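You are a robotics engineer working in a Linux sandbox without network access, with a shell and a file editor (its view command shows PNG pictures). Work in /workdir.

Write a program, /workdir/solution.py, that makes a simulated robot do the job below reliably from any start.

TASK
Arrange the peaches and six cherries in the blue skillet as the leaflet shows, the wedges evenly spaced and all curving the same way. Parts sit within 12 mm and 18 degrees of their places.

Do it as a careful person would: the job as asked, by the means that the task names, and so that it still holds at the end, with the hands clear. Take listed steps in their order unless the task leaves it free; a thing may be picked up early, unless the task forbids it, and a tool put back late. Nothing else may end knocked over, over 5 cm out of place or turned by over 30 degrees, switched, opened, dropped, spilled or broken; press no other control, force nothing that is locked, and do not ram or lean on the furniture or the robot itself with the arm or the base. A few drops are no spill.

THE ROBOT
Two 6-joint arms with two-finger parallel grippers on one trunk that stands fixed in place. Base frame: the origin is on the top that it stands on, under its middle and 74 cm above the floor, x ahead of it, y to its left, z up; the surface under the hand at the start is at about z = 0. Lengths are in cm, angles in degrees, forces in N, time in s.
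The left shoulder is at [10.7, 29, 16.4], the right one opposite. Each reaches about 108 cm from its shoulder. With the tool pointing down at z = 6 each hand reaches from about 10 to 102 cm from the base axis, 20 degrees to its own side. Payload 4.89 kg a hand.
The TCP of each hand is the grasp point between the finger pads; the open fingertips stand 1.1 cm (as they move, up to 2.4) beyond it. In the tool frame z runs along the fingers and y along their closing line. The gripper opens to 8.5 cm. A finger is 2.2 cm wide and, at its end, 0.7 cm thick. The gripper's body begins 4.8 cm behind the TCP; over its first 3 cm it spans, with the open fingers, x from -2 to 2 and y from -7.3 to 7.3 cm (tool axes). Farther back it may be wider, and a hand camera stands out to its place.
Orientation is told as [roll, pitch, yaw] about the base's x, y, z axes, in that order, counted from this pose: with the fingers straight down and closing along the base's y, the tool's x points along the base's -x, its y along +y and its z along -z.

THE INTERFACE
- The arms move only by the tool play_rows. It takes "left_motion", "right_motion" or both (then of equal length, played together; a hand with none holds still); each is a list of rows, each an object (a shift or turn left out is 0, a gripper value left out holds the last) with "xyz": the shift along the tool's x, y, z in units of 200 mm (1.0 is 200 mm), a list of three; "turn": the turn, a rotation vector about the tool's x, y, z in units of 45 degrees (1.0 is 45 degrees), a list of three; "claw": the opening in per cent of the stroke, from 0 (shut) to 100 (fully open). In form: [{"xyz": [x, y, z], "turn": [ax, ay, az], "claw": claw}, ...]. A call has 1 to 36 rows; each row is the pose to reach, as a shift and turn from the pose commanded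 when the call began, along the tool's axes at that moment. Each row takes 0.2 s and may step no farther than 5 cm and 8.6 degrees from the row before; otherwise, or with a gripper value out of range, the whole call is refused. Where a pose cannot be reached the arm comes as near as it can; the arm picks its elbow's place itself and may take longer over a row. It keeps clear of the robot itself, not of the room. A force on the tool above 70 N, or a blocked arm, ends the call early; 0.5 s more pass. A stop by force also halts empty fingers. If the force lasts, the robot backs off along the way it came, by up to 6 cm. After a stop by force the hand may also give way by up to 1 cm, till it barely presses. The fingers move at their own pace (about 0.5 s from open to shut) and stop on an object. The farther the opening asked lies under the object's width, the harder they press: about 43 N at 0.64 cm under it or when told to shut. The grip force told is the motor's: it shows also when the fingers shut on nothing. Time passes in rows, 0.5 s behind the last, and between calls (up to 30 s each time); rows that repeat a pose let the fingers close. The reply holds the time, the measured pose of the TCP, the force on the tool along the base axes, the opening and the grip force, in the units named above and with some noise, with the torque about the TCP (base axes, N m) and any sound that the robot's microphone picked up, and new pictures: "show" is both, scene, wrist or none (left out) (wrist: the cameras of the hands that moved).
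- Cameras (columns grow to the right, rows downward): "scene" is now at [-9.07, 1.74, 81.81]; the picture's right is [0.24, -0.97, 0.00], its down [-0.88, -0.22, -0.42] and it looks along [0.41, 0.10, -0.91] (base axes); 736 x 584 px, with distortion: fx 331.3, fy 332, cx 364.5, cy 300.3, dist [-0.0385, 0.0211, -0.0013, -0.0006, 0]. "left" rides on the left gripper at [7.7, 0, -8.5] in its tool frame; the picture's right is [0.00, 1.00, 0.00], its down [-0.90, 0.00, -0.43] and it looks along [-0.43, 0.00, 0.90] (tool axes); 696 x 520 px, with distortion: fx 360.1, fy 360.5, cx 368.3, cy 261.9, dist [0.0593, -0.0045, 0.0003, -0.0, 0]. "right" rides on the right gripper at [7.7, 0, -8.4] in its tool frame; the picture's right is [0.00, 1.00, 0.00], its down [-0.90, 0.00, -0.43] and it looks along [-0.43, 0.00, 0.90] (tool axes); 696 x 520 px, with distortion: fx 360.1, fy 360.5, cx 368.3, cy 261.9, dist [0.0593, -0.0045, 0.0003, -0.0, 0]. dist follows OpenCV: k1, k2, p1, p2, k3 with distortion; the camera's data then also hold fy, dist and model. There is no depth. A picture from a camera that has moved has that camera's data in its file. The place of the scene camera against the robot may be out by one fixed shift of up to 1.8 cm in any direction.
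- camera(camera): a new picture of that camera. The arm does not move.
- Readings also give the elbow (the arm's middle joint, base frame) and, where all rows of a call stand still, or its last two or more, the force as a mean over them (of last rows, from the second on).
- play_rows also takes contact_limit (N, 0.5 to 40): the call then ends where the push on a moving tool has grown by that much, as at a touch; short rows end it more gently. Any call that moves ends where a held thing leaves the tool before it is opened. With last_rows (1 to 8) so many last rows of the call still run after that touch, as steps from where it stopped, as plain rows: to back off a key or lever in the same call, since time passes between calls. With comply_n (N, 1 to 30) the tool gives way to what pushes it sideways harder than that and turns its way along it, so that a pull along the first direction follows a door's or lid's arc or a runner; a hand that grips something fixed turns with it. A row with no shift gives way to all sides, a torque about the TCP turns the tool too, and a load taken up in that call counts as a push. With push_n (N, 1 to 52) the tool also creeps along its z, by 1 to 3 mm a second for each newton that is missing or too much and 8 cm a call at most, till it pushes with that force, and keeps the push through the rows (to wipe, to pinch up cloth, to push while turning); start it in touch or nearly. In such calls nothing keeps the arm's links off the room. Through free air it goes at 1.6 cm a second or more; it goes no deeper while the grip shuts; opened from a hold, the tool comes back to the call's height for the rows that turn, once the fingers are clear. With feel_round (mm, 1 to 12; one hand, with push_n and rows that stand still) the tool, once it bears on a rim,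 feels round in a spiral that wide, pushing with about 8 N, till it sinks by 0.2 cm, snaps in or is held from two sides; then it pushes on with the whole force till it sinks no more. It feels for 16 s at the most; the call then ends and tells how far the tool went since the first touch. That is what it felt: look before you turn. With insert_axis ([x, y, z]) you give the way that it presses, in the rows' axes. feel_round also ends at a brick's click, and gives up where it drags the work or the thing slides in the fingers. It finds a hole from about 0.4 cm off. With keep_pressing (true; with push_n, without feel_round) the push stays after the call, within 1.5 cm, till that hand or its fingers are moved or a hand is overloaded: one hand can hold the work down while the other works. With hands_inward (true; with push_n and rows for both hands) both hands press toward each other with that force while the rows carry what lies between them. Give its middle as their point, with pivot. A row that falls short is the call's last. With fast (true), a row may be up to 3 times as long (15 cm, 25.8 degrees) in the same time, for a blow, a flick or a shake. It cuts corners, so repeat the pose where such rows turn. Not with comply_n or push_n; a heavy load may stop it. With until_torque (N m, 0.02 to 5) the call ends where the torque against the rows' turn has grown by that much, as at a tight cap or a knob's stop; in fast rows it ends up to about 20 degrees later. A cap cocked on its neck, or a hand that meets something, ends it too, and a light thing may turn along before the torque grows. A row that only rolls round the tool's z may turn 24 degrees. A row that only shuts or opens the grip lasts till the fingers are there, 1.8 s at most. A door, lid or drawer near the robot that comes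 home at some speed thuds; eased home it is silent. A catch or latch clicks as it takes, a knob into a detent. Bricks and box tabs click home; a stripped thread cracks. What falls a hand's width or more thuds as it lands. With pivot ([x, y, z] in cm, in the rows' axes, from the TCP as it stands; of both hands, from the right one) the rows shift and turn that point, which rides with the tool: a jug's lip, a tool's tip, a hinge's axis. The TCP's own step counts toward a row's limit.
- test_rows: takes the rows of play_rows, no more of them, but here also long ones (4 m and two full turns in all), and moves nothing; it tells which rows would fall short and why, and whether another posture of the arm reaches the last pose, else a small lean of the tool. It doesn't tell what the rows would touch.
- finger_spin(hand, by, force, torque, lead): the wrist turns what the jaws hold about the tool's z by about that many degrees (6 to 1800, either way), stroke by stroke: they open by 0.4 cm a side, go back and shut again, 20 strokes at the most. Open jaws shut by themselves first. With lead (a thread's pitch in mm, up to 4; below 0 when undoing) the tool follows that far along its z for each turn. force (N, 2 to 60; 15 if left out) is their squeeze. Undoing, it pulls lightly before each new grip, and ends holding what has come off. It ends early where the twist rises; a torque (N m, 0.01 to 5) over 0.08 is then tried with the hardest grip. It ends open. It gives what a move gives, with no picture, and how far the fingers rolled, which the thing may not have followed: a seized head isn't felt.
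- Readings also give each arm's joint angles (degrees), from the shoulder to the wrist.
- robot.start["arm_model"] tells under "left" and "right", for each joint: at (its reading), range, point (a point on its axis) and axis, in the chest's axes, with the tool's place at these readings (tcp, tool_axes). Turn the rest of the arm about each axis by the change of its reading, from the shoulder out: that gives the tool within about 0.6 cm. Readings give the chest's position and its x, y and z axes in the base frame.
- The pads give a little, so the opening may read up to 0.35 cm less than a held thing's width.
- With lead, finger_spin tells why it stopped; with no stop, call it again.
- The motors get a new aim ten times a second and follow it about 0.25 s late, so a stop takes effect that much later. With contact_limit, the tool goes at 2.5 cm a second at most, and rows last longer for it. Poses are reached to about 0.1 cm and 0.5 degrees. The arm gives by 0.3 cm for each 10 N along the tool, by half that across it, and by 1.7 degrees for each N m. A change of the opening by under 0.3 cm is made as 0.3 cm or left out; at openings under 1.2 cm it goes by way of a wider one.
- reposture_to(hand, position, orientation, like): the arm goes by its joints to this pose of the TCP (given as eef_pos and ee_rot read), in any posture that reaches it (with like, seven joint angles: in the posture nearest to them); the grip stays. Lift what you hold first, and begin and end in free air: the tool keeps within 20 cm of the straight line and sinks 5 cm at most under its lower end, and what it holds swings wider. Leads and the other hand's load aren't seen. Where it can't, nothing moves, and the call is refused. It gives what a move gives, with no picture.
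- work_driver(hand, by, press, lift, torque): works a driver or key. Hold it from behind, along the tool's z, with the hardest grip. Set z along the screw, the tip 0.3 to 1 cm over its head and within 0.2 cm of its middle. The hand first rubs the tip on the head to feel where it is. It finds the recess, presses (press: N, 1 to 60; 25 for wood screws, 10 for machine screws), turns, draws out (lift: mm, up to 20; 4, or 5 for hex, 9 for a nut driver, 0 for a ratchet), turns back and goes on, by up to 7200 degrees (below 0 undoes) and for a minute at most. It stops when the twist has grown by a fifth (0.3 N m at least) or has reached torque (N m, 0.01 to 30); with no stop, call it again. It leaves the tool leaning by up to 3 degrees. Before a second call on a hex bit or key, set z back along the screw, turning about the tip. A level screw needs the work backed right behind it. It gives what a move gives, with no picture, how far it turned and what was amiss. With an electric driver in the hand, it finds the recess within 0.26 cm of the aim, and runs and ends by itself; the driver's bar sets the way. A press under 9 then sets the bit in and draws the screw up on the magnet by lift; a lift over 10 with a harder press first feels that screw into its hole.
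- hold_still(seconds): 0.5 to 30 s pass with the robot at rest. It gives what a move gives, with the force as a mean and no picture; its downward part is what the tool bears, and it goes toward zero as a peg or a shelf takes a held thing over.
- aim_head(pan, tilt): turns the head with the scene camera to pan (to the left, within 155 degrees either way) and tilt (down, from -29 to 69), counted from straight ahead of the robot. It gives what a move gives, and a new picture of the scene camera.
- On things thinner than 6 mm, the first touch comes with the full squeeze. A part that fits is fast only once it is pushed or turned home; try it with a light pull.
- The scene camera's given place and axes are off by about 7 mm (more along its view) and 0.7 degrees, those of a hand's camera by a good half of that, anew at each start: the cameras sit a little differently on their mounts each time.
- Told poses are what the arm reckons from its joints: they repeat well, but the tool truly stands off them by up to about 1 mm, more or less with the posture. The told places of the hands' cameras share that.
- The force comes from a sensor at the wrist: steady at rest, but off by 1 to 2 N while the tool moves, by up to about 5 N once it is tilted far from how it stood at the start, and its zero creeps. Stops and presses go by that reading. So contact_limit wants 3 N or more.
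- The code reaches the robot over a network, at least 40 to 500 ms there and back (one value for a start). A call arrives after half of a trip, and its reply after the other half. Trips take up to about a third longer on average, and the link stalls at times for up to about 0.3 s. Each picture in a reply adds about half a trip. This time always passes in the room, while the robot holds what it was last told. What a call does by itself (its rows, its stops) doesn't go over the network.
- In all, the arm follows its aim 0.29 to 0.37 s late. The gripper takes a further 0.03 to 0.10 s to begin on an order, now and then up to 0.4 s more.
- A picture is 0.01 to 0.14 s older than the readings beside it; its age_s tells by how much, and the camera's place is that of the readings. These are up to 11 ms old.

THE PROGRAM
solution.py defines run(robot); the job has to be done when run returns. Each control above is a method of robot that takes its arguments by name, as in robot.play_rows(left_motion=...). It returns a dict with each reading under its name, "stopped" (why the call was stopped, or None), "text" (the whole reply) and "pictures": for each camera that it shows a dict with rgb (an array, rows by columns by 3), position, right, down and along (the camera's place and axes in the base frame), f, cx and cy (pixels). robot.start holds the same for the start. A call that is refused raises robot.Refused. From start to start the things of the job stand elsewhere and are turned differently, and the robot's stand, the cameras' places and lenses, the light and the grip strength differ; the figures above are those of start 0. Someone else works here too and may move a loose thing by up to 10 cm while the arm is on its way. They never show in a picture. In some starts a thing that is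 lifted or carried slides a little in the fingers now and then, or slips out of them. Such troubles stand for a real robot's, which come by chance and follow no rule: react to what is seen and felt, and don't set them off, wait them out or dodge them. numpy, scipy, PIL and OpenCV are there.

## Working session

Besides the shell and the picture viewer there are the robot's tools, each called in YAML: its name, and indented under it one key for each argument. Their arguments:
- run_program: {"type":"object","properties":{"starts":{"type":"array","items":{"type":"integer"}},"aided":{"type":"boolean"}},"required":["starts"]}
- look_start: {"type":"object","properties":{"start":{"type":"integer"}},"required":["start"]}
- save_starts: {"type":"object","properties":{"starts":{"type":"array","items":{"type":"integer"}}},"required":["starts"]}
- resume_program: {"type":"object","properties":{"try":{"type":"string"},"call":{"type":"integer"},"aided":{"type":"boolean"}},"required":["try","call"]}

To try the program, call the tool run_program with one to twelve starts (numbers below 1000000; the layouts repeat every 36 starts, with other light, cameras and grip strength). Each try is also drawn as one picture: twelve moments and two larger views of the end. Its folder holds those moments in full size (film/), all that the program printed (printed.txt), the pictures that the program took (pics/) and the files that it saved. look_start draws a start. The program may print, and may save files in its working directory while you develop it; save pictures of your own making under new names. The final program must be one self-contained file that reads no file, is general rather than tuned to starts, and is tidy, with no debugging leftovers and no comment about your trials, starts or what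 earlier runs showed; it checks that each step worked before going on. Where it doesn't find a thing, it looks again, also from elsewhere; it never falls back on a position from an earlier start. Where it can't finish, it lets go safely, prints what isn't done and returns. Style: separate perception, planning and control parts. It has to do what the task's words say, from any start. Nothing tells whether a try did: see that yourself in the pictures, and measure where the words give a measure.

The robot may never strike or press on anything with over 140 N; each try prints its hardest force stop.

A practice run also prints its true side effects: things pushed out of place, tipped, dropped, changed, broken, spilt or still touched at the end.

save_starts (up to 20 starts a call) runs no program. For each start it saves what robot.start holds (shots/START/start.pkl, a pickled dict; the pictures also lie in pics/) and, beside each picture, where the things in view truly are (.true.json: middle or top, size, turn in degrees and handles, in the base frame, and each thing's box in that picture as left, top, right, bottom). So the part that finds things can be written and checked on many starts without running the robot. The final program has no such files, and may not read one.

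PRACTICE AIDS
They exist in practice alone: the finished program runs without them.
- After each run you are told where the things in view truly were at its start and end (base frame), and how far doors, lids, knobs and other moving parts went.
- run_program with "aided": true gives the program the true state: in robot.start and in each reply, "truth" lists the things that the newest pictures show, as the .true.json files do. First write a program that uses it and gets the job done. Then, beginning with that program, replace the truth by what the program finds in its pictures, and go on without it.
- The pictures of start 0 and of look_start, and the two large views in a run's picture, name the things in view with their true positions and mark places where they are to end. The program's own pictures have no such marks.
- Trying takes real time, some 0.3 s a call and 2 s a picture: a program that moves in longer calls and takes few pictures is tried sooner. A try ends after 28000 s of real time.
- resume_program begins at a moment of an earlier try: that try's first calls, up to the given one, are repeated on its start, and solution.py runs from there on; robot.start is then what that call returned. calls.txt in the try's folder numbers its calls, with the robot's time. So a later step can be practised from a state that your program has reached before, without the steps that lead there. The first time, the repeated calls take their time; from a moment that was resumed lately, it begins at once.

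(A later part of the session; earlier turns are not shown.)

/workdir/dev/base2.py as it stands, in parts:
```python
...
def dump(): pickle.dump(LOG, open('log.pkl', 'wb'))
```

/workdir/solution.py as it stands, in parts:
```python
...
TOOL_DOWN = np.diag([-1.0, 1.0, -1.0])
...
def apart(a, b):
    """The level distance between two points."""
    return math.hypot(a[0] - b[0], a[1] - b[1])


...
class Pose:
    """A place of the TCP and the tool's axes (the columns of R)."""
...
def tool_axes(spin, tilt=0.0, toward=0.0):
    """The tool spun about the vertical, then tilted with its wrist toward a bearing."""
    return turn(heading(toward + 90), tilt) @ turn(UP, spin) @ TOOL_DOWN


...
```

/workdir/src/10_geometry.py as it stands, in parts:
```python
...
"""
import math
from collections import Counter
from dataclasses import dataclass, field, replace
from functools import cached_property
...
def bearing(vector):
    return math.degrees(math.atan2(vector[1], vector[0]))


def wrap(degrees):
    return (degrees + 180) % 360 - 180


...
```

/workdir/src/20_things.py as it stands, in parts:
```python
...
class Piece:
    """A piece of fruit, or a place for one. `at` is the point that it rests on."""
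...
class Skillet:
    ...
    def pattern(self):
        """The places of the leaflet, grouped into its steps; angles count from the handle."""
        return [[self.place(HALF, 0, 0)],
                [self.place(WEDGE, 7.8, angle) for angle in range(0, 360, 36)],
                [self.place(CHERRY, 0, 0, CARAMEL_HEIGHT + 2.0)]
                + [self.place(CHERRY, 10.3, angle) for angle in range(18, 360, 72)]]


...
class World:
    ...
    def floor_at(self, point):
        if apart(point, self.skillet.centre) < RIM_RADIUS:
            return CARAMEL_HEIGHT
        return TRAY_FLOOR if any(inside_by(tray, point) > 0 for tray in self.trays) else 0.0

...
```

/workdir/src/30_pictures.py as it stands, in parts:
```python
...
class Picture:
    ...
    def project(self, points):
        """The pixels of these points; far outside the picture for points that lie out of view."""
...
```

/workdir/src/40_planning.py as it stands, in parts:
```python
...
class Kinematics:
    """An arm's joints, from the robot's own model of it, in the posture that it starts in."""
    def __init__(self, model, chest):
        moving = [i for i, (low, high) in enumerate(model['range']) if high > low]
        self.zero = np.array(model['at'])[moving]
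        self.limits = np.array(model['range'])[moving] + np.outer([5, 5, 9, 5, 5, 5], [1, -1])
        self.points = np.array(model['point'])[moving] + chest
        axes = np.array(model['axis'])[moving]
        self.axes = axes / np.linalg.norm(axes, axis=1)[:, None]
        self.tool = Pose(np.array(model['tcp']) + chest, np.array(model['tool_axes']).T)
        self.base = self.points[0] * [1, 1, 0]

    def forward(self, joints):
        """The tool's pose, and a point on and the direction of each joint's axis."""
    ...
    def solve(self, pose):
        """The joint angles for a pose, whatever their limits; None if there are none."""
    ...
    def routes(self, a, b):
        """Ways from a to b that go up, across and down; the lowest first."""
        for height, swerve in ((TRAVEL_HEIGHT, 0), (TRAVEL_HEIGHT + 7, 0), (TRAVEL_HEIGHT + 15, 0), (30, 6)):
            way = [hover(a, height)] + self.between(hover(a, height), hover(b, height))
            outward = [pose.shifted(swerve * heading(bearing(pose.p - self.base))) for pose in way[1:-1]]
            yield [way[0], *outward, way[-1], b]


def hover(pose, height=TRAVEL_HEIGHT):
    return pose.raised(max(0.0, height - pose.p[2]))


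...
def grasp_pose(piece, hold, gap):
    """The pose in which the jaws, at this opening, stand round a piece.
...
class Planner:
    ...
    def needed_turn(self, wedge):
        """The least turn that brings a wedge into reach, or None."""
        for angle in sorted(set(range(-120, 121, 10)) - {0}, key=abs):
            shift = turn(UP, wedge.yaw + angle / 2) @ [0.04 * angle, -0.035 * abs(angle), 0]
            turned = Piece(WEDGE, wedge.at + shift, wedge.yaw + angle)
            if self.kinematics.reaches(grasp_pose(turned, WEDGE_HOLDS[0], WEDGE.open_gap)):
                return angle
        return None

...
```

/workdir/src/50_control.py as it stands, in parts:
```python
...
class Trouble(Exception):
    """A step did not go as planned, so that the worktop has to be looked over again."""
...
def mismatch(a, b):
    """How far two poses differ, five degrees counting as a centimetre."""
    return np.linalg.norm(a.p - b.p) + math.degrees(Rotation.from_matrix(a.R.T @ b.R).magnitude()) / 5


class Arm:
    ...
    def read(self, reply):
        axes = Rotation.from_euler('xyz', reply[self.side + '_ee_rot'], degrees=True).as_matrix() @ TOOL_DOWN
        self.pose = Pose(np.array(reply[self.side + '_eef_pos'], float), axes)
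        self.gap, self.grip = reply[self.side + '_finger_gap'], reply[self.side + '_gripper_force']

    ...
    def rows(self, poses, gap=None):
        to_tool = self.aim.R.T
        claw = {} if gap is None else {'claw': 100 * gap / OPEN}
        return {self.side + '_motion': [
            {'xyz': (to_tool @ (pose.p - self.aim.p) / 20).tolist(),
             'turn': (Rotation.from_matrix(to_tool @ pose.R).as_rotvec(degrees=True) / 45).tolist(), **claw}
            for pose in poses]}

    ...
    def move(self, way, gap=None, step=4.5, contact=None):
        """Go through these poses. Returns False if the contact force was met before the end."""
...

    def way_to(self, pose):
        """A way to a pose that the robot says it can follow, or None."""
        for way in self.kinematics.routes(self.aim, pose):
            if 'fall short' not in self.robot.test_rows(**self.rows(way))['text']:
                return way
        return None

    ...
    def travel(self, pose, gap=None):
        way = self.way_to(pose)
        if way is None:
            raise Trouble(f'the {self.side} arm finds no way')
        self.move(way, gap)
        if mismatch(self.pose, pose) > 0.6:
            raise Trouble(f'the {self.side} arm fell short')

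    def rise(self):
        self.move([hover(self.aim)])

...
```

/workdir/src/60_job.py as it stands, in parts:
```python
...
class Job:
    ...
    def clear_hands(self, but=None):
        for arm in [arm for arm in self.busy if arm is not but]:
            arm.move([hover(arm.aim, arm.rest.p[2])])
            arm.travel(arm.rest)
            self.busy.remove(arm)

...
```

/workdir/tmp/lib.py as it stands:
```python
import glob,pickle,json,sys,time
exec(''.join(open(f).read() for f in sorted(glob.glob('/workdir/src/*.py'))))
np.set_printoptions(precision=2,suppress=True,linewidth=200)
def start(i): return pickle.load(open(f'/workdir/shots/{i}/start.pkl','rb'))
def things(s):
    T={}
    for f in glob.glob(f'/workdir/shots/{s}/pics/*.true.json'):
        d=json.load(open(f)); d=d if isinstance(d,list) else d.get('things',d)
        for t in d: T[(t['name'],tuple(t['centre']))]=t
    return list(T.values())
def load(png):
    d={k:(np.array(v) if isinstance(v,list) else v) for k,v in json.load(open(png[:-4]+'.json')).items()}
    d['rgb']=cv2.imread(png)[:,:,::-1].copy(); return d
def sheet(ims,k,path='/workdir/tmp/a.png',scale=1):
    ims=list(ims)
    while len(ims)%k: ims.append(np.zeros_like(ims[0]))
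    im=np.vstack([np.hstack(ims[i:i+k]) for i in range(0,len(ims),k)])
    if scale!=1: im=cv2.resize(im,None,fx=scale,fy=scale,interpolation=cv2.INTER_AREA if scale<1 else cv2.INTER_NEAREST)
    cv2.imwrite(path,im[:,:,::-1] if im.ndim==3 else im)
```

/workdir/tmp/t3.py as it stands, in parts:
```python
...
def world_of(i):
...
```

```bash
cd /workdir && grep -a -h "another posture" runs/*/printed.txt | cut -c1-200; cat > tmp/t4.py <<'E'
__name__='x'
exec(open('/workdir/tmp/t3.py').read())
def solve_from(k,pose,seed):
    joints=np.array(seed,float)
    joints[0]=k.zero[0]+wrap(bearing(pose.p-k.base)-bearing(k.tool.p-k.base))*k.axes[0,2]-10
    for _ in range(60):
        now,points,axes=k.forward(joints)
        error=np.r_[pose.p-now.p,30*(now.back-pose.back)]
        if np.linalg.norm(error)<0.05:
            roll=pose.R[:,0]@now.R[:,:2]; joints[-1]=wrap(joints[-1]+bearing(roll)*np.sign(axes[-1]@now.R[:,2])); return joints
        J=np.vstack([np.cross(axes,now.p-points).T,30*np.cross(axes,-now.back).T])[:,:-1]
        step=np.degrees(np.linalg.solve(J.T@J+np.eye(5),J.T@error)); joints[:-1]+=step*min(1,20/np.abs(step).max())
for i in (34,7,19):
    S,w=world_of(i); k=Kinematics(S['arm_model']['left'],np.array(S['chest position']))
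    print(i,k.zero)
    for p in [p for p in w.pieces if p.kind is WEDGE]+w.skillet.pattern()[1]:
        pose=grasp_pose(p,WEDGE_HOLDS[0],3)
        a=k.solve(pose); b=solve_from(k,pose,[0,0,130,-50,-90,0])
        print(p.at[:2].round(0),round(p.yaw),a if a is None else a.round(0),b if b is None else b.round(0))
E
python3 tmp/t4.py
```

```text
L (27.7, 24) -9 0 hort: row 3 (row 3: meet the robot's body; short by 4.2 cm and 0.0 deg; another posture of the arm reaches the last pose)
L (28, 46) 10 180 hort: row 1, 2, 3 (row 1: meet the robot's body; short by 8.0 cm and 32.0 deg; another posture of the arm reaches the last pose)
L (23, 18) 15 0 hort: row 3 (row 3: meet the robot's body; short by 7.5 cm and 0.0 deg; another posture of the arm reaches the last pose)
L (23, 18) 15 180 hort: row 3 (row 3: meet the robot's body; short by 7.5 cm and 0.0 deg; another posture of the arm reaches the last pose)
L (30, 39) 10 180 hort: row 1, 2, 3 (row 1: meet the robot's body; short by 2.9 cm and 18.0 deg; another posture of the arm reaches the last pose)
34 [ 5.05 -4.66 94.51 89.87 90.    5.03]
[20. 34.] 11 None None
[21. 29.] 15 None None
[22. 23.] 5 [-31. -67. 165.  86.  67. -28.] [-31.   4. 151. -37. -67. 152.]
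[23. 18.] 14 [ -4. -40. 169. 133.  64.  11.] [  -4.    2.  145.  -29.  -64. -169.]
[24. 12.] 12 [ 14. -11. 164. 165.  67.  29.] [  14.    7.  135.  -25.  -67. -151.]
[29. 36.] 5 [-51. -31. 159. 109.  72. -49.] [-51.  15. 140. -45. -72. 131.]
[30. 30.] 16 [-40. -37. 163. 115.  66. -26.] [-40.  10. 142. -38. -66. 154.]
[31. 25.] 8 [-22. -22. 161. 132.  65. -15.] [-21.  13. 136. -37. -65. 165.]
[32. 20.] 8 [ -7. -11. 158. 148.  64.   1.] [  -7.   14.  131.  -34.  -64. -179.]
[33. 14.] 16 [  7.  -1. 156. 165.  66.  25.] [   7.   14.  126.  -28.  -66. -155.]
[ 41. -15.] -43 [ 37.  34.  97. 128.  64.  -7.] [ 37.  59.  50. -74. -64. 173.]
[ 43. -11.] -7 [ 33.  28. 113. 153.  67.  29.] [  33.   45.   74.  -49.  -67. -151.]
[42. -6.] 29 [ 36.  24. 125. 173.  79.  67.] [  36.   33.   91.  -32.  -79. -113.]
[38. -3.] 65 [ 45.  22. 130. 176.  99. 108.] [ 45.  30.  97. -29. -99. -72.]
[34. -3.] 101 [ 56.  21. 124. 156. 114. 155.] [  56.   37.   88.  -44. -114.  -25.]
[29. -5.] 137 [  61.   26.  109.  126.  115. -159.] [  61.   49.   71.  -68. -115.   21.]
[27. -9.] 173 [  61.   33.   91.  103.  105. -123.] [  61.   62.   49.  -90. -105.   57.]
[ 28. -14.] 209 [ 56.  40.  78.  93.  92. -94.] [  56.   75.   23. -107.  -92.   86.]
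[ 32. -17.] 245 [ 50.  43.  75.  93.  79. -67.] None
[ 37. -18.] 281 [ 43.  40.  82. 106.  69. -39.] [ 43.  74.  23. -98. -69. 141.]
7 [-13.92  -7.21 106.8   99.54  89.99 -13.85]
[22. 34.] 16 None None
[23. 29.] 6 [-54. -71. 163.  72.  73. -51.] [-54.   6. 154. -40. -73. 129.]
[24. 24.] 15 [-30. -67. 166.  93.  65. -17.] [-30.   2. 151. -35. -65. 163.]
[25. 18.] 13 [ -5. -30. 167. 141.  64.   9.] [  -5.    5.  141.  -29.  -64. -171.]
[30. 42.] 6 [-59. -23. 156. 111.  75. -56.] [-59.  18. 135. -48. -75. 124.]
[31. 36.] 17 [-52. -32. 161. 113.  69. -38.] [-52.  13. 140. -42. -69. 142.]
[32. 31.] 9 [-36. -24. 159. 123.  67. -29.] [-35.  15. 136. -41. -67. 151.]
[33. 26.] 9 [-21. -17. 159. 136.  65. -13.] [-21.  15. 133. -38. -65. 167.]
[34. 20.] 17 [ -7.  -9. 159. 155.  64.  11.] [  -7.   14.  130.  -32.  -64. -169.]
[40. -8.] -39 [ 31.  27. 108. 132.  64.  -9.] [ 31.  50.  69. -65. -64. 171.]
[42. -4.] -3 [ 27.  22. 124. 156.  66.  26.] [  27.   37.   88.  -43.  -66. -154.]
[41.  1.] 33 [ 29.  18. 136. 177.  78.  64.] [  29.   26.  104.  -27.  -78. -116.]
[37.  4.] 69 [ 40.  16. 140. 181.  98. 107.] [ 40.  22. 109. -24. -98. -73.]
[32.  4.] 105 [ 52.  15. 134. 160. 114. 155.] [  52.   30.  101.  -38. -114.  -25.]
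[28.  2.] 141 [  59.   19.  119.  129.  114. -158.] [  59.   42.   85.  -62. -114.   22.]
[26. -3.] 177 [  58.   27.  103.  108.  105. -122.] [  58.   53.   67.  -81. -105.   58.]
[27. -8.] 213 [ 53.  33.  92.  98.  92. -94.] [ 53.  61.  52. -93. -92.  86.]
[ 31. -11.] 249 [ 46.  35.  89. 100.  79. -67.] [ 46.  64.  45. -94. -79. 113.]
[ 36. -11.] 285 [ 38.  32.  95. 111.  69. -40.] [ 38.  60.  53. -84. -69. 140.]
19 [-40.23 -32.1  119.89  87.82  90.   -40.27]
[27. 54.] -20 [-66.  -6. 144. 112.  88. -86.] [-66.  27. 121. -58. -88.  94.]
[25. 48.] -16 [-67. -16. 151. 109.  87. -83.] [-67.  22. 130. -53. -87.  97.]
[23. 43.] -26 [-60. -24. 155. 105.  88. -87.] [-60.  19. 136. -51. -88.  93.]
[21. 38.] -17 [-64. -43. 160.  92.  86. -82.] [-64.  14. 145. -46. -86.  98.]
[19. 33.] -19 [-58. -58. 162.  78.  84. -78.] [-58.  10. 151. -44. -84. 102.]
[36. 50.] -26 [-49.   3. 135. 113.  83. -76.] [-49.  32. 111. -62. -83. 104.]
[34. 45.] -15 [-49.  -5. 144. 115.  79. -66.] [-49.  27. 120. -56. -79. 114.]
[32. 40.] -23 [-42.  -9. 147. 114.  79. -67.] [-42.  25. 124. -54. -79. 113.]
[30. 35.] -23 [-36. -15. 151. 114.  77. -61.] [-36.  22. 129. -51. -77. 119.]
[28. 30.] -15 [-31. -24. 157. 114.  72. -49.] [-31.  17. 136. -46. -72. 131.]
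[41.  2.] -41 [ 21.  20. 118. 128.  66. -21.] [ 21.  43.  83. -63. -66. 159.]
[43.  7.] -5 [ 15.  15. 132. 151.  64.  11.] [  15.   32.   99.  -44.  -64. -169.]
[42. 11.] 31 [ 13.  10. 145. 175.  72.  48.] [  13.   20.  114.  -27.  -72. -132.]
[38. 14.] 67 [ 22.   9. 153. 187.  90.  90.] [ 22.  13. 122. -19. -90. -90.]
[33. 15.] 103 [ 39.   7. 149. 172. 110. 140.] [  39.   18.  118.  -28. -110.  -40.]
[29. 12.] 139 [  50.    9.  135.  140.  116. -170.] [  50.   31.  104.  -49. -116.   10.]
[27.  8.] 175 [  51.   16.  120.  117.  108. -131.] [  51.   42.   89.  -68. -108.   49.]
[28.  3.] 211 [  46.   23.  108.  105.   95. -101.] [ 46.  49.  76. -80. -95.  79.]
[32. -0.] 247 [ 39.  26. 103. 104.  83. -76.] [ 39.  53.  70. -83. -83. 104.]
[37. -0.] 283 [ 30.  25. 107. 112.  73. -50.] [ 30.  50.  72. -77. -73. 130.]
```

```bash
cd /workdir && cat > dev/e26.py <<'E'


np.set_printoptions(precision=1, suppress=True, linewidth=200)
def solve_from(k,pose,seed=(0,0,130,-50,-90,0)):
    joints=np.array(seed,float)
    joints[0]=k.zero[0]+wrap(bearing(pose.p-k.base)-bearing(k.tool.p-k.base))*k.axes[0,2]-10
    for _ in range(60):
        now,points,axes=k.forward(joints)
        error=np.r_[pose.p-now.p,30*(now.back-pose.back)]
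        if np.linalg.norm(error)<0.05:
            roll=pose.R[:,0]@now.R[:,:2]; joints[-1]=wrap(joints[-1]+bearing(roll)*np.sign(axes[-1]@now.R[:,2])); return joints
        J=np.vstack([np.cross(axes,now.p-points).T,30*np.cross(axes,-now.back).T])[:,:-1]
        step=np.degrees(np.linalg.solve(J.T@J+np.eye(5),J.T@error)); joints[:-1]+=step*min(1,20/np.abs(step).max())
def run(robot):
    import re
    job=Job(robot); job.clear_hands(); L=job.left; k=L.kinematics
    L.travel(Pose(np.array([30,27,26.]),tool_axes(0)),OPEN); T=robot.camera(camera='left')['truth']+robot.start['truth']; W=[]
    for t in T:
        if t['name']=='peach wedge' and all(apart(t['centre'],w.at)>1 for w in W): W.append(Piece(WEDGE,np.array([*t['centre'][:2],0.5]),t['yaw']))
    W.sort(key=lambda w:apart(w.at,k.base))
    def verdict(way):
        t=robot.test_rows(**L.rows(way))['text']
        if 'fall short' not in t: return 'ok'
        m=re.search(r'short by ([0-9.]+) cm and ([0-9.]+)',t)
        return ('P' if 'another posture' in t else 'x')+('body' if 'body' in t else 'joint' if 'joint' in t else '?')+m.group(1)+'/'+m.group(2)
    A={w:[verdict([hover(p),p]) for h in WEDGE_HOLDS for p in [grasp_pose(w,h,3)]] for w in W}
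    B={w:[] for w in W}
    for spin in (0,180):
        pose=Pose(np.array([36,30,24.]),tool_axes(spin-10,26,80)); q=solve_from(k,pose)
        rpy=Rotation.from_matrix(pose.R@TOOL_DOWN).as_euler('xyz',degrees=True)
        try:
            t0=robot.hold_still(seconds=0.5)['time']
            r=robot.reposture_to(hand='left',position=pose.p.tolist(),orientation=rpy.tolist(),like=np.insert(q,2,0).tolist())
            L.read(r); L.aim=L.pose; print('repost',q,r['left_joint angles'],r['stopped'],round(r['time']-t0,1)); robot.camera(camera='scene')
        except robot.Refused as e: print('refused',q,str(e)[:300]); continue
        for w in W:
            p=grasp_pose(w,WEDGE_HOLDS[spin//180],3); q=solve_from(k,p); B[w].append(verdict([hover(p),p])+('' if q is None else '[%d %d]'%(q[2],q[5])))
    for w in W: print(w.at[:2],w.yaw,*A[w],'|',*B[w])
E
cat src/*.py dev/e26.py > solution.py
```

```text
(no output)
```

run_program:
  starts: [34,7,19]
  aided: true

```text
start 34: the program ran to its end; ended at 29 s after 55 calls; force stops 0; side effects: none; picture: runs/029_start34/film.png
truly, at the start (base frame, cm): peach wedge middle [20.0, 34.2, 1.1], turned 11.0 degrees; peach wedge middle [21.0, 28.8, 1.1], turned 15.0 degrees; peach wedge middle [22.0, 23.4, 1.1], turned 5.0 degrees; peach wedge middle [23.0, 18.0, 1.1], turned 14.0 degrees; peach wedge middle [24.0, 12.5, 1.1], turned 12.0 degrees; peach wedge middle [29.0, 35.9, 1.1], turned 5.0 degrees; peach wedge middle [30.1, 30.4, 1.1], turned 16.0 degrees; peach wedge middle [31.1, 25.0, 1.1], turned 8.0 degrees; peach wedge middle [32.1, 19.6, 1.1], turned 8.0 degrees; peach wedge middle [33.1, 14.2, 1.1], turned 16.0 degrees; peach half middle [21.9, -29.4, 1.7], turned -86.0 degrees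; candied cherry middle [19.9, -35.7, 1.3], turned -86.0 degrees; candied cherry middle [24.6, -35.4, 1.3], turned 64.0 degrees; candied cherry middle [24.9, -39.8, 1.3], turned 114.0 degrees; candied cherry middle [25.2, -44.2, 1.3], turned 164.0 degrees; peach cake leaflet middle [59.9, 14.6, 13.3], turned -89.0 degrees
truly, at the end (base frame, cm): peach wedge middle [20.0, 34.2, 1.1], turned 11.0 degrees; peach wedge middle [21.0, 28.8, 1.1], turned 15.0 degrees; peach wedge middle [22.0, 23.4, 1.1], turned 5.0 degrees; peach wedge middle [23.0, 18.0, 1.1], turned 14.0 degrees; peach wedge middle [24.0, 12.5, 1.1], turned 12.0 degrees; peach wedge middle [29.0, 35.9, 1.1], turned 5.0 degrees; peach wedge middle [30.1, 30.4, 1.1], turned 16.0 degrees; peach wedge middle [31.1, 25.0, 1.1], turned 8.0 degrees; peach wedge middle [32.1, 19.6, 1.1], turned 8.0 degrees; peach wedge middle [33.1, 14.2, 1.1], turned 16.0 degrees; peach half middle [21.9, -29.4, 1.7], turned -86.0 degrees; candied cherry middle [24.6, -35.4, 1.3], turned 64.0 degrees; candied cherry middle [24.9, -39.8, 1.3], turned 114.0 degrees; candied cherry middle [25.2, -44.2, 1.3], turned 164.0 degrees; fruit platter middle [26.5, 24.2, 0.6], turned -79.0 degrees; peach cake leaflet middle [59.9, 14.6, 13.3], turned -89.0 degrees
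repost [-22.1   3.5 109.9 -81.1 -68.2 145.1] [-22.0, -27.3, 0.0, 126.0, 84.2, 68.2, -34.8] None 1.8
repost [-22.1   3.5 109.9 -81.1 -68.2 -34.9] [-22.0, -27.4, 0.0, 126.0, 84.3, 68.2, 145.0] None 4.5
[20.  34.2] 11.0 xbody8.3/12.0 xbody11.8/100.0 | xbody9.2/9.0 xbody9.2/9.0
[21.  28.8] 15.0 xbody6.9/11.0 xbody9.5/87.0 | xbody8.4/10.0 xbody7.5/9.0
[29.  35.9] 5.0 xbody2.8/4.0 xbody8.6/83.0 | xbody1.8/2.0[139 131] xbody6.1/0.0[139 -48]
[22.  23.4] 5.0 xbody5.0/8.0 xbody7.7/78.0 | xbody6.7/5.0[151 151] xbody4.5/3.0[151 -28]
[30.1 30.4] 16.0 xbody2.6/5.0 xjoint2.5/25.0 | xbody2.3/4.0[142 153] xbody3.6/0.0[142 -26]
[23. 18.] 14.0 Pbody7.5/0.0 Pbody7.3/0.0 | xbody1.6/2.0[144 -169] Pjoint5.0/6.0[144 10]
[31.1 25. ] 8.0 xbody1.6/0.0 xjoint1.5/17.0 | xbody1.6/0.0[135 165] xbody1.6/0.0[135 -14]
[32.1 19.6] 8.0 ok Pjoint0.2/3.0 | ok[130 -178] Pjoint2.1/3.0[130 1]
[24.  12.5] 12.0 xbody5.1/0.0 xbody5.1/0.0 | xbody5.1/0.0[135 -151] xjoint10.0/9.0[135 28]
[33.1 14.2] 16.0 ok ok | ok[126 -154] Pjoint8.8/12.0[126 25]

start 7: the program ran to its end; ended at 41 s after 55 calls; force stops 0; side effects: none; picture: runs/029_start7/film.png
truly, at the start (base frame, cm): peach wedge middle [21.9, 34.5, 1.1], turned 16.0 degrees; peach wedge middle [23.0, 29.1, 1.1], turned 6.0 degrees; peach wedge middle [24.1, 23.7, 1.1], turned 15.0 degrees; peach wedge middle [25.2, 18.3, 1.1], turned 13.0 degrees; peach wedge middle [29.7, 41.7, 1.1], turned 6.0 degrees; peach wedge middle [30.9, 36.4, 1.1], turned 17.0 degrees; peach wedge middle [32.0, 31.0, 1.1], turned 9.0 degrees; peach wedge middle [33.1, 25.6, 1.1], turned 9.0 degrees; peach wedge middle [34.2, 20.2, 1.1], turned 17.0 degrees; peach half middle [42.8, -30.4, 1.7], turned -124.0 degrees; candied cherry middle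 [37.3, -34.2, 1.3], turned -124.0 degrees; candied cherry middle [34.8, -37.8, 1.3], turned -74.0 degrees; candied cherry middle [32.3, -41.4, 1.3], turned -24.0 degrees; candied cherry middle [41.2, -36.9, 1.3], turned 26.0 degrees; candied cherry middle [38.7, -40.5, 1.3], turned 76.0 degrees; candied cherry middle [36.2, -44.1, 1.3], turned 126.0 degrees
truly, at the end (base frame, cm): peach wedge middle [20.7, 39.9, 1.1], turned 12.0 degrees; peach wedge middle [21.9, 34.5, 1.1], turned 16.0 degrees; peach wedge middle [23.0, 29.1, 1.1], turned 6.0 degrees; peach wedge middle [24.1, 23.7, 1.1], turned 15.0 degrees; peach wedge middle [25.2, 18.3, 1.1], turned 13.0 degrees; peach wedge middle [29.7, 41.7, 1.1], turned 6.0 degrees; peach wedge middle [30.9, 36.4, 1.1], turned 17.0 degrees; peach wedge middle [32.0, 31.0, 1.1], turned 9.0 degrees; peach wedge middle [33.1, 25.6, 1.1], turned 9.0 degrees; peach wedge middle [34.2, 20.2, 1.1], turned 17.0 degrees; peach half middle [42.8, -30.4, 1.7], turned -124.0 degrees; candied cherry middle [37.3, -34.2, 1.3], turned -124.0 degrees; candied cherry middle [34.8, -37.8, 1.3], turned -74.0 degrees; candied cherry middle [32.3, -41.4, 1.3], turned -24.0 degrees; candied cherry middle [41.2, -36.9, 1.3], turned 26.0 degrees; candied cherry middle [38.7, -40.5, 1.3], turned 76.0 degrees
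repost [-22.1   3.5 109.8 -81.1 -68.2 145.1] [-22.1, -27.2, 0.0, 125.9, 84.1, 68.2, -34.9] None 1.9
repost [-22.1   3.5 109.8 -81.1 -68.2 -34.9] [-22.0, -27.3, 0.0, 126.1, 84.4, 68.2, 145.2] None 4.7
[20.7 39.9] 12.0 xbody11.5/14.0 xbody14.0/104.0 | xbody9.0/8.0[155 93] xbody9.0/8.0[155 -86]
[21.9 34.5] 16.0 xbody7.7/13.0 xbody11.0/93.0 | xbody8.1/10.0 xbody8.1/10.0
[23.  29.1] 6.0 xbody5.6/9.0 xbody8.8/91.0 | xbody6.4/6.0[154 128] xbody4.9/4.0[154 -51]
[29.7 41.7] 6.0 ok Pbody11.4/90.0 | ok[135 123] ok[135 -56]
[30.9 36.4] 17.0 xbody3.0/5.0 xbody7.6/67.0 | xbody2.1/4.0[140 141] xbody1.6/0.0[140 -38]
[24.1 23.7] 15.0 xbody4.2/8.0 xbody6.1/62.0 | xbody6.0/8.0[150 163] xbody3.8/5.0[150 -16]
[32. 31.] 9.0 xbody5.1/0.0 xjoint2.9/31.0 | xbody5.1/0.0[136 151] ok[136 -28]
[25.2 18.3] 13.0 Pbody6.5/0.0 Pbody6.5/0.0 | Pbody6.5/0.0[141 -170] Pjoint4.1/5.0[141 9]
[33.1 25.6] 9.0 ok Pjoint1.5/17.0 | ok[132 166] ok[132 -13]
[34.2 20.2] 17.0 ok ok | ok[130 -169] Pjoint4.5/8.0[130 10]

start 19: the program ran to its end; ended at 30 s after 55 calls; force stops 0; side effects: none; picture: runs/029_start19/film.png
truly, at the start (base frame, cm): peach wedge middle [26.9, 53.6, 1.1], turned -20.0 degrees; peach wedge middle [25.0, 48.4, 1.1], turned -16.0 degrees; peach wedge middle [23.1, 43.3, 1.1], turned -26.0 degrees; peach wedge middle [21.2, 38.1, 1.1], turned -17.0 degrees; peach wedge middle [19.3, 33.0, 1.1], turned -19.0 degrees; peach wedge middle [35.5, 50.4, 1.1], turned -26.0 degrees; peach wedge middle [33.6, 45.2, 1.1], turned -15.0 degrees; peach wedge middle [31.7, 40.1, 1.1], turned -23.0 degrees; peach wedge middle [29.8, 34.9, 1.1], turned -23.0 degrees; peach wedge middle [27.9, 29.8, 1.1], turned -15.0 degrees; peach half middle [18.3, -14.7, 1.7], turned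 -95.0 degrees; candied cherry middle [15.3, -20.6, 1.3], turned -95.0 degrees; candied cherry middle [14.9, -25.0, 1.3], turned -45.0 degrees; candied cherry middle [14.5, -29.4, 1.3], turned 5.0 degrees; candied cherry middle [20.1, -21.1, 1.3], turned 55.0 degrees; candied cherry middle [19.7, -25.5, 1.3], turned 105.0 degrees
truly, at the end (base frame, cm): peach wedge middle [26.9, 53.6, 1.1], turned -20.0 degrees; peach wedge middle [25.0, 48.4, 1.1], turned -16.0 degrees; peach wedge middle [23.1, 43.3, 1.1], turned -26.0 degrees; peach wedge middle [21.2, 38.1, 1.1], turned -17.0 degrees; peach wedge middle [19.3, 33.0, 1.1], turned -19.0 degrees; peach wedge middle [35.5, 50.4, 1.1], turned -26.0 degrees; peach wedge middle [33.6, 45.2, 1.1], turned -15.0 degrees; peach wedge middle [31.7, 40.1, 1.1], turned -23.0 degrees; peach wedge middle [29.8, 34.9, 1.1], turned -23.0 degrees; peach wedge middle [27.9, 29.8, 1.1], turned -15.0 degrees; peach half middle [18.3, -14.7, 1.7], turned -95.0 degrees; candied cherry middle [15.3, -20.6, 1.3], turned -95.0 degrees; candied cherry middle [14.9, -25.0, 1.3], turned -45.0 degrees; candied cherry middle [14.5, -29.4, 1.3], turned 5.0 degrees; candied cherry middle [20.1, -21.1, 1.3], turned 55.0 degrees; candied cherry middle [19.7, -25.5, 1.3], turned 105.0 degrees
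repost [-22.1   3.5 109.9 -81.1 -68.2 145.1] [-22.2, -27.2, 0.0, 126.0, 84.1, 68.0, -35.2] None 1.7
repost [-22.1   3.5 109.9 -81.1 -68.2 -34.9] [-22.0, -27.2, 0.0, 125.9, 84.2, 68.3, 145.3] None 4.5
[21.2 38.1] -17.0 xbody8.5/12.0 xbody8.6/67.0 | xbody7.6/2.0[145 98] xbody7.6/2.0[145 -81]
[19.3 33. ] -19.0 xbody7.2/12.0 xbody8.2/67.0 | xbody7.3/3.0[151 101] xbody7.2/3.0[151 -78]
[23.1 43.3] -26.0 xbody9.3/14.0 xbody7.0/45.0 | xbody6.8/4.0[135 93] xbody6.6/4.0[135 -86]
[25.  48.4] -16.0 Pbody8.8/10.0 ok | ok[130 96] ok[130 -83]
[26.9 53.6] -20.0 ok ok | ok[121 93] ok[121 -86]
[29.8 34.9] -23.0 ok ok | ok[129 118] ok[129 -61]
[27.9 29.8] -15.0 ok ok | ok[135 131] ok[135 -48]
[31.7 40.1] -23.0 ok ok | ok[124 113] ok[124 -66]
[33.6 45.2] -15.0 ok ok | ok[120 113] ok[120 -66]
[35.5 50.4] -26.0 ok ok | ok[110 103] ok[110 -76]
```

```bash
cd /workdir && for r in 015_start0 016_start0 017_start0 018_start15 019_start0; do echo "== $r"; sed -n '/^def run/,$p' runs/$r/solution.py | grep -n -i "pitch\|th\b\|for " | head -8 | cut -c1-260; grep -a -v "^truly\|^L (" runs/$r/printed.txt | cut -c1-210 | head -14; done
```

```text
== 015_start0
5:    T=robot.start['truth']+r['truth']; W=[]
6:    for t in T:
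7:        if t['name']=='peach wedge' and all(np.linalg.norm(np.subtract(t['centre'],w['centre']))>1 for w in W) and np.hypot(t['centre'][0]-6,t['centre'][1]-42)>27: W.append(t)
9:    for t in W:
11:        for k in range(10):
14:            rpy=(phi,0,yy); R=rot_of(rpy); ey=np.array([-math.sin(math.radians(yy)),math.cos(math.radians(yy)),0])
18:                mid[2] = 0.5+h+(g/2+0.7)*abs(math.sin(math.radians(phi)))
RES shut 34.8 n 43 dent 5 not lifted 5
== 016_start0
6:    W=[t for t in robot.start['truth'] if t['name']=='peach wedge']
8:    cases=[(th,mode,m) for th in (10,20,30) for mode,m in (('A',0.2),('B',0.3),('B',0.7))]
9:    for t,(th,mode,m) in zip(W[:5]+W[:4],cases):
12:        for k in range(3):
14:            g=1.27-(m*math.sin(math.radians(th))*0.6)
16:            def G(g): return wedge_grasp(cc,yy,phi,th,mode,h,m,g)
30:        print('W',th,mode,m,' | '.join(out))
31:    L.move([36,20,22],free=True); L.move([28,-10,22],(0,0,-70),free=True); L.move([24,-20,22],(0,0,-70),free=True); T=L.shot('x')['truth']
W 10 A 0.2 1.25 1.45/8.4/0.9 up 1.45/8.5 z4.1 dy3 t22 end 25 | 1.25 1.45/10.1/0.5 up 1.45/9.8 z4.1 dy3 t23 end 25 | 1.25 1.45/7.1/3.1 up 1.45/7.8 z4.0 dy3 t23 end 25
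W 10 B 0.3 1.24 1.45/11.4/0.4 up 1.45/11.2 z4.2 dy-0 t23 end 25 | 1.24 1.39/7.4/3.7 up 1.39/8.5 z4.0 dy-0 t23 end 25 | 1.24 1.45/6.5/1.5 up 1.49/6.3 z4.1 dy-0 t23 end 25
W 10 B 0.7 1.20 1.45/7.5/0.6 up 1.45/7.2 z4.1 dy0 t23 end 25 | 1.20 1.39/10.0/0.7 up 1.39/9.5 z4.1 dy1 t22 end 24 | 1.20 1.39/8.6/0.8 up 1.39/8.8 z4.1 dy0 t22 end 24
W 20 A 0.2 1.23 1.32/3.7/5.2 up 1.19/0.1 z1.1 dy7 t25 end 25 | 1.23 1.35/4.3/4.6 up 1.19/0.1 z1.1 dy8 t25 end 25 | 1.23 1.45/6.0/2.9 up 1.19/0.1 z1.1 dy8 t25 end 25
W 20 B 0.3 1.21 1.39/9.1/4.1 up 1.12/0.1 z1.1 dy1 t24 end 24 | 1.21 1.39/5.3/1.2 up 1.19/0.0 z1.1 dy-1 t24 end 24 | 1.21 1.35/4.4/2.5 up 1.19/0.1 z1.1 dy1 t24 end 24
W 20 B 0.7 1.13 1.19/2.7/5.6 up 1.12/0.0 z1.1 dy0 t25 end 25 | 1.13 1.19/2.3/5.1 up 1.12/0.0 z1.1 dy2 t25 end 25 | 1.13 1.16/2.1/4.4 up 1.12/0.1 z1.1 dy1 t25 end 25
W 30 A 0.2 1.21 1.39/6.7/1.6 up 1.39/6.1 z4.1 dy9 t23 end 25 | 1.21 1.39/7.6/3.2 up 1.39/7.8 z4.0 dy9 t23 end 25 | 1.21 1.39/5.5/3.0 up 1.39/6.0 z4.1 dy8 t23 end 25
W 30 B 0.3 1.18 1.32/5.2/1.0 up 1.32/4.7 z4.1 dy1 t21 end 24 | 1.18 1.35/5.9/0.3 up 1.35/6.3 z4.1 dy1 t21 end 24 | 1.18 1.32/8.1/2.9 up 1.06/0.1 z1.1 dy31 t24 end 24
W 30 B 0.7 1.06 1.29/7.1/2.9 up 1.29/6.9 z4.1 dy1 t19 end 25 | 1.06 1.12/3.4/5.4 up 0.99/0.0 z1.1 dy2 t25 end 25 | 1.06 1.29/8.0/4.7 up 0.99/0.0 z1.1 dy5 t25 end 25
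h half 5.35 5.41/0.1 up 5.41/0.0 z1.7 t0 end [5.6, 5.6, 2.3] 0 | 5.30 5.31/1.0 up 5.35/1.1 z4.7 t0 end [5.6, 5.6, 2.3] 0 | 5.20 5.15/3.0 up 5.12/3.0 z4.6 t0 end [5.6, 5.6, 2.3] 0 | 5.10 5.21/2.2 up 5.21/1.8 z4.
cherry 1.65 1.68/0.1 up 1.68/0.1 z1.3 t0 end [1.9, 1.9, 1.7] 0 | 1.65 1.68/0.0 up 1.68/0.0 z1.3 t0 end [1.9, 1.9, 1.7] 0
cherry 1.60 1.55/0.1 up 1.55/0.1 z1.3 t0 end [1.9, 1.9, 1.7] 0 | 1.55 1.55/0.1 up 1.55/0.1 z1.3 t0 end [1.9, 1.9, 1.7] 0
Traceback (most recent call last):
== 017_start0
7:        for c,yaw in (((31.3,29.2),10),((27.7,24),-9),((25,38),-12),((22,34),15),((21,37),22),((20,34),15),((24,40),0),((28,46),10),((23,41),-10),((23,18),15),((30,39),10),((19,19),-15),((24,29),5)):
8:            for flip in (0,180):
== 018_start15
6:    W=[t for t in robot.start['truth'] if t['name']=='peach wedge']
8:    for t,(h,off,th) in zip(W,cases):
10:        Z=rv([0,0,1],y); R=Z@rv([1,0,0],th)@rot_of((0,0,-90))
11:        def tcp(g): return np.array([c[0],c[1],0.5+h+1.1*abs(math.sin(math.radians(th)))])+Z@[0,off,0]-R[:,2]*tip(g)
27:        n=near(r,c); print('W',h,off,th,' '.join(out[-3:]),a,'end',n[4])
28:    L.move([36,20,22],(0,0,-70),free=True); L.move([28,-10,22],(0,0,-70),free=True); L.move([24,-20,22],(0,0,-70),free=True); T=L.shot('x')['truth']
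29:    C=[t for t in T if t['name']=='candied cherry']; H=[t for t in T if t['name']=='peach half'][0]
30:    for t,w,h,gs in [(H,5.6,1.3,(5.1,5.0,4.9,4.8,4.7,4.5))]+[(c,1.9,0.25,o) for c,o in zip(C,((1.5,1.45,1.4,1.35),(1.3,1.25,1.2),(1.1,1.0),(0.8,0.6)))]:
W 0.1 -0.8 0 6.10:6.16/0.1/0 5.98:6.05/1.5/1 5.86:5.92/3.2/2  up 5.89/2.7 z4.1 t25 shake 5.89/2.8 z4.1 t25 end 25
W 0.0 -0.8 0 5.98:6.00/0.0/-0 5.86:5.89/1.5/0 5.74:5.73/4.9/1  up 5.73/5.0 z4.1 t25 shake 5.73/5.1 z4.1 t25 end 25
W 0.3 -0.8 0 5.86:5.84/0.9/1 5.74:5.79/0.5/1 5.62:5.73/2.7/2  up 5.60/0.1 z1.1 t25 shake 5.60/0.1 z1.1 t25 end 25
W 0.6 -0.6 0 5.50:5.57/0.0/-0 5.38:5.44/0.5/2 5.26:5.36/3.2/3  up 5.25/0.1 z1.1 t25 shake 5.25/0.1 z1.1 t25 end 25
W 0.9 -0.4 0 4.78:4.72/1.5/3 4.66:4.67/1.6/3 4.54:4.64/1.4/3  up 4.56/0.1 z1.1 t25 shake 4.56/0.1 z1.1 t25 end 25
W 0.1 -0.8 -20 5.50:5.57/0.8/1 5.38:5.44/1.3/2 5.26:5.36/2.5/3  up 5.25/0.1 z1.1 t25 shake 5.25/0.1 z1.1 t25 end 25
W 0.1 -0.3 20 5.74:5.76/1.0/1 5.62:5.68/1.1/2 5.50:5.52/2.5/3  up 5.41/0.1 z1.1 t25 shake 5.41/0.1 z1.1 t25 end 25
W 0.1 -0.2 0 6.10:6.16/0.0/-0 5.98:5.95/2.7/0  up 5.95/3.2 z4.1 t25 shake 5.95/2.9 z4.1 t25 end 25
Traceback (most recent call last):
  File "solution.py", line 104, in run
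== 019_start0
6:    W=[t for t in robot.start['truth'] if t['name']=='peach wedge']
8:    for i,t in enumerate(W):
9:        n=near(L.r,np.array(t['centre']),'wedge') if L.r['truth'] else None; c=np.array(t['centre']); y=t['yaw']
19:        for k in range(16 if i<6 else 3):
W0 fl 0.57/1 h 0.09 5.69:5.78/0.4! 5.70:5.78/0.7 5.94:5.97/0.1 5.71:5.78/0.8 up0.0/z1.1/t25 5.65:5.64/1.1 5.99:6.04/0.1 5.63:5.64/0.6 6.01:6.04/0.0 up0.1/z1.1/t25 5.74:5.78/0.1 5.73:5.78/0.1 5.88:5.87/0.1 5.99:
W1 fl 0.57/4 h -0.03 5.83:5.87/4.0 5.65:5.51/33.6 5.81:5.84/0.3 5.81:5.84/0.7 up0.0/z1.1/t25 5.96:6.01/0.1 5.97:6.01/0.1 5.92:5.91/0.1 5.95:6.01/0.1 up0.2/z1.1/t25 5.66:5.71/1.2 5.74:5.81/0.1 5.99:6.01/0.2 5.65
W2 fl 0.58/1 h 0.07 5.91:6.01/3.0 5.88:5.97/3.3 5.73:5.68/5.0! 5.65:5.64/0.1 up0.0/z1.1/t25 5.71:5.71/0.0 5.65:5.64/0.0 6.00:6.04/0.1 5.69:5.68/0.0 up0.1/z1.1/t25 5.97:6.01/0.1 5.68:5.71/0.0 5.79:5.84/0.0 5.85:
W3 fl 0.57/1 h 0.05 5.90:6.01/2.2 5.87:6.01/3.9 5.91:5.87/5.3 5.63:5.78/2.0 up0.1/z1.1/t25 5.68:5.48/0.3 5.82:5.87/0.0 5.86:5.91/0.1 5.68:5.71/0.0 up0.1/z1.1/t25 5.68:5.78/0.3 5.89:5.97/0.1 6.01:6.04/0.1 5.77:5
W4 fl 0.60/1 h 0.06 5.67:5.12/16.2 5.83:5.84/1.0 5.82:5.91/0.3 5.62:5.71/3.9 up3.7/z3.1/t25 5.67:5.78/2.8 5.64:5.64/0.0! 6.02:6.04/0.0 5.65:5.71/0.0 up0.1/z1.1/t25 5.86:5.87/0.0 5.86:5.87/0.1 5.92:6.01/0.2 5.98
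W5 fl 0.62/2 h 0.06 5.95:6.01/1.7 5.71:5.87/4.5 5.68:5.78/3.9 5.86:5.91/0.3 up0.1/z1.1/t25 5.88:5.97/3.2 5.77:5.71/2.8! 5.92:5.97/0.1 5.89:5.97/0.1 up0.1/z1.1/t25 5.84:5.87/0.1 5.67:5.68/0.1 5.72:5.78/0.1 5.73:
W6 fl 0.60/1 h 0.08 5.65:5.78/6.5 up0.2/z1.1/t25 5.65:5.84/5.5 up0.1/z1.1/t25 5.65:5.78/4.3 up0.0/z1.1/t25
W7 fl 0.59/4 h 0.08 5.60:5.81/7.0 up0.0/z1.1/t25 5.60:5.78/5.5 up0.0/z1.1/t25 5.60:5.78/5.7 up0.0/z1.1/t25
W8 fl 0.60/2 h 0.16 5.55:5.54/3.7! up0.1/z1.1/t25 5.55:5.71/4.5 up0.1/z1.1/t25 5.55:5.68/6.0 up0.0/z1.1/t25
W9 fl 0.61/2 h 0.25 5.50:5.61/6.2 up0.2/z1.1/t25 5.50:5.68/5.3 up0.0/z1.1/t25 5.50:5.61/5.5 up0.0/z1.1/t25
```

```bash
cd /workdir && python3 - <<'E'
s=open('src/40_planning.py').read()
s=s.replace("np.outer([5, 5, 9, 5, 5, 5], [1, -1])","np.outer([5, 5, 6, 5, 5, 5], [1, -1])")
s=s.replace("""WEDGE_HOLDS[0], WEDGE.open_gap)):
                return angle""","""WEDGE_HOLDS[0], WEDGE.open_gap)):
                return angle""")
open('src/40_planning.py','w').write(s)
s=open('src/50_control.py').read()
a=s.index("    def way_to(self, pose):"); b=s.index("    def rise(self):")
s=s[:a]+'''    def short_rows(self, way):
        """The numbers of the poses on a way that the robot says it would not reach."""
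        listed = re.search(r'fall short: row ([\\d, ]+)', self.robot.test_rows(**self.rows(way))['text'])
        return [int(number) for number in re.findall(r'\\d+', listed.group(1))] if listed else []

    def can_go(self, pose):
        *_, roomiest = self.kinematics.routes(self.aim, pose)
        return not {len(roomiest) - 1, len(roomiest)} & set(self.short_rows(roomiest))

    def travel(self, pose, gap=None):
        """Go to a pose by the lowest way that is clear, or else by the roomiest."""
        ways = list(self.kinematics.routes(self.aim, pose))
        self.move(next((way for way in ways[:-1] if not self.short_rows(way)), ways[-1]), gap)
        if mismatch(self.pose, pose) > 0.6:
            raise Trouble(f'the {self.side} arm fell short')

'''+s[b:]
open('src/50_control.py','w').write(s)
s=open('src/10_geometry.py').read()
s=s.replace("import math\n","import math\nimport re\n")
open('src/10_geometry.py','w').write(s)
E
cat > dev/harness.py <<'E'


# ---- dev harness
import pickle, time as _time, traceback
np.set_printoptions(precision=2, suppress=True, linewidth=200)
DEV = {'truth': [], 'n': 0, 'time': 0, 'log': [], 'depth': 0}
_TR = open('trace.txt', 'w')
def trace(*a):
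    print('%4d %6.1f' % (DEV['n'], DEV['time']), ' ' * DEV['depth'], *a, file=_TR, flush=True)
class Spy:
    def __init__(self, robot):
        self.r = robot; self.start = robot.start; self.Refused = robot.Refused
    def __getattr__(self, name):
        def call(**kw):
            DEV['n'] += 1
            r = getattr(self.r, name)(**kw)
            DEV['time'] = r.get('time', DEV['time'])
            if r.get('pictures'):
                DEV['truth'] = r.get('truth', [])
                job = DEV.get('job')
                DEV['log'].append(dict(n=DEV['n'], cam=list(r['pictures']), truth=r.get('truth'), arms=job and {a.side: dict(misfit=a.misfit, white=a.white, p=a.pose.p, R=a.pose.R, gap=a.gap, load=a.load and a.load.name) for a in (job.left, job.right)},
                    world=job and job.world and dict(centre=job.world.skillet.centre, handle=job.world.skillet.handle, trays=list(job.world.trays), pieces=[(p.kind.name, p.at, p.yaw) for p in job.world.pieces])))
            if name == 'play_rows':
                s = 'left' if 'left_motion' in kw else 'right'
                trace('.', s[0], len(kw[s + '_motion']), np.array(r[s + '_eef_pos']), 'gap %.2f grip %.1f F' % (r[s + '_finger_gap'], r[s + '_gripper_force']), np.array(r[s + '_wrist_force']), (r['stopped'] or '')[:90], r.get('sound', ''))
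            elif name == 'test_rows' and 'fall short' in r['text']:
                trace('?', r['text'][:130])
            return r
        return call
def _short(x):
    if isinstance(x, Piece): return '%s%s/%.0f' % (x.kind.name[-5:], x.at, wrap(x.yaw))
    if isinstance(x, Stance): return '[%s s%d t%d c%.1f]' % (_short(x.piece), x.hold.spin, x.hold.tilt, x.cost)
    if isinstance(x, Arm): return x.side
    if isinstance(x, Pose): return 'P%s' % x.p
    if isinstance(x, (list, tuple)): return '<%d>' % len(x) if len(x) > 3 else '(' + ' '.join(map(_short, x)) + ')'
    if isinstance(x, (Picture, World)): return ''
    if isinstance(x, Kind): return x.name
    if isinstance(x, float): return '%.2f' % x
    return str(x)[:70]
def _wrap(cls, name):
    f = getattr(cls, name, None)
    if f is None: return
    def g(self, *a, **k):
        trace(name, *map(_short, a)); DEV['depth'] += 1
        try:
            r = f(self, *a, **k)
            if r is not None and not isinstance(r, Picture): trace('->', _short(r))
            return r
        except Trouble as e:
            trace('TROUBLE', e); raise
        finally: DEV['depth'] -= 1
    setattr(cls, name, g)
for _n in [n for n, v in vars(Job).items() if callable(v) and n not in ('__init__', 'use', 'arm_at', 'sort_out', 'clear_hands', 'places')]: _wrap(Job, _n)
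for _n in ('take', 'put', 'push', 'slide', 'descend'): _wrap(Arm, _n)
_init = Job.__init__
def _init2(self, robot): DEV['job'] = self; _init(self, robot)
Job.__init__ = _init2
KINDS = {'peach wedge': WEDGE, 'peach half': HALF, 'candied cherry': CHERRY}
def true_pieces(picture, world):
    out = []
    for t in DEV['truth']:
        if t['name'] in KINDS:
            c = np.array(t['centre'], float); u, v = picture.project(c); job = DEV['job']
            if 0 < u < 696 and 0 < v < 520 and c[2] < 5:
                out.append(Piece(KINDS[t['name']], np.append(c[:2], world.floor_at(c)), t['yaw']))
    return out
_run = run
def run(robot):
    t0 = _time.time()
    try: _run(Spy(robot))
    except Trouble as e: print('TROUBLE', e)
    finally:
        job = DEV['job']
        pickle.dump(DEV['log'], open('log.pkl', 'wb'))
        if job.world: print('skillet', job.world.skillet.centre[:2], '%.1f' % job.world.skillet.handle, 'real %.0f' % (_time.time() - t0))
E
cat > dev/aided.py <<'E'
find_pieces = true_pieces
E
cat src/*.py dev/harness.py dev/aided.py > solution.py; python3 -c "import ast;ast.parse(open('solution.py').read())"
```

```text
(no output)
```

run_program:
  starts: [13]
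  aided: true

```text
start 13: the program ran to its end; ended at 124 s after 133 calls; force stops 0; side effects: none; picture: runs/030_start13/film.png
truly, at the start (base frame, cm): peach wedge middle [34.7, 39.4, 1.1], turned 2.0 degrees; peach wedge middle [34.9, 33.9, 1.1], turned 7.0 degrees; peach wedge middle [35.2, 28.4, 1.1], turned -4.0 degrees; peach wedge middle [35.4, 22.9, 1.1], turned 6.0 degrees; peach wedge middle [35.7, 17.4, 1.1], turned 4.0 degrees; peach wedge middle [43.9, 39.8, 1.1], turned -3.0 degrees; peach wedge middle [44.1, 34.3, 1.1], turned 8.0 degrees; peach wedge middle [44.4, 28.8, 1.1], turned 0.0 degrees; peach wedge middle [44.6, 23.3, 1.1], turned 0.0 degrees; peach wedge middle [44.8, 17.8, 1.1], turned 8.0 degrees; peach half middle [24.8, -20.9, 1.7], turned -93.0 degrees; candied cherry middle [22.0, -26.9, 1.3], turned -93.0 degrees; candied cherry middle [21.8, -31.3, 1.3], turned -43.0 degrees; candied cherry middle [21.6, -35.7, 1.3], turned 7.0 degrees; candied cherry middle [26.8, -27.2, 1.3], turned 57.0 degrees; candied cherry middle [26.6, -31.6, 1.3], turned 107.0 degrees
truly, at the end (base frame, cm): peach wedge middle [34.7, 39.4, 1.1], turned 2.0 degrees; peach wedge middle [34.9, 33.9, 1.1], turned 7.0 degrees; peach wedge middle [35.2, 28.4, 1.1], turned -4.0 degrees; peach wedge middle [34.8, 22.8, 1.1], turned 1.0 degrees; peach wedge middle [35.7, 17.4, 1.1], turned 4.0 degrees; peach wedge middle [43.9, 39.8, 1.1], turned -3.0 degrees; peach wedge middle [44.1, 34.3, 1.1], turned 8.0 degrees; peach wedge middle [44.4, 28.8, 1.1], turned 0.0 degrees; peach wedge middle [44.6, 23.3, 1.1], turned 0.0 degrees; peach wedge middle [48.5, 26.0, 1.6], turned 169.0 degrees; peach half middle [34.9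, -3.0, 2.1], turned -88.0 degrees; candied cherry middle [22.1, -26.9, 1.3], turned -93.0 degrees; candied cherry middle [21.8, -31.3, 1.3], turned -43.0 degrees; candied cherry middle [21.6, -35.7, 1.3], turned 7.0 degrees; candied cherry middle [26.8, -27.2, 1.3], turned 57.0 degrees; candied cherry middle [26.6, -31.6, 1.3], turned 107.0 degrees
TROUBLE the peach wedge slipped out of the jaws
skillet [34.76 -3.08] -41.1 real 173
```

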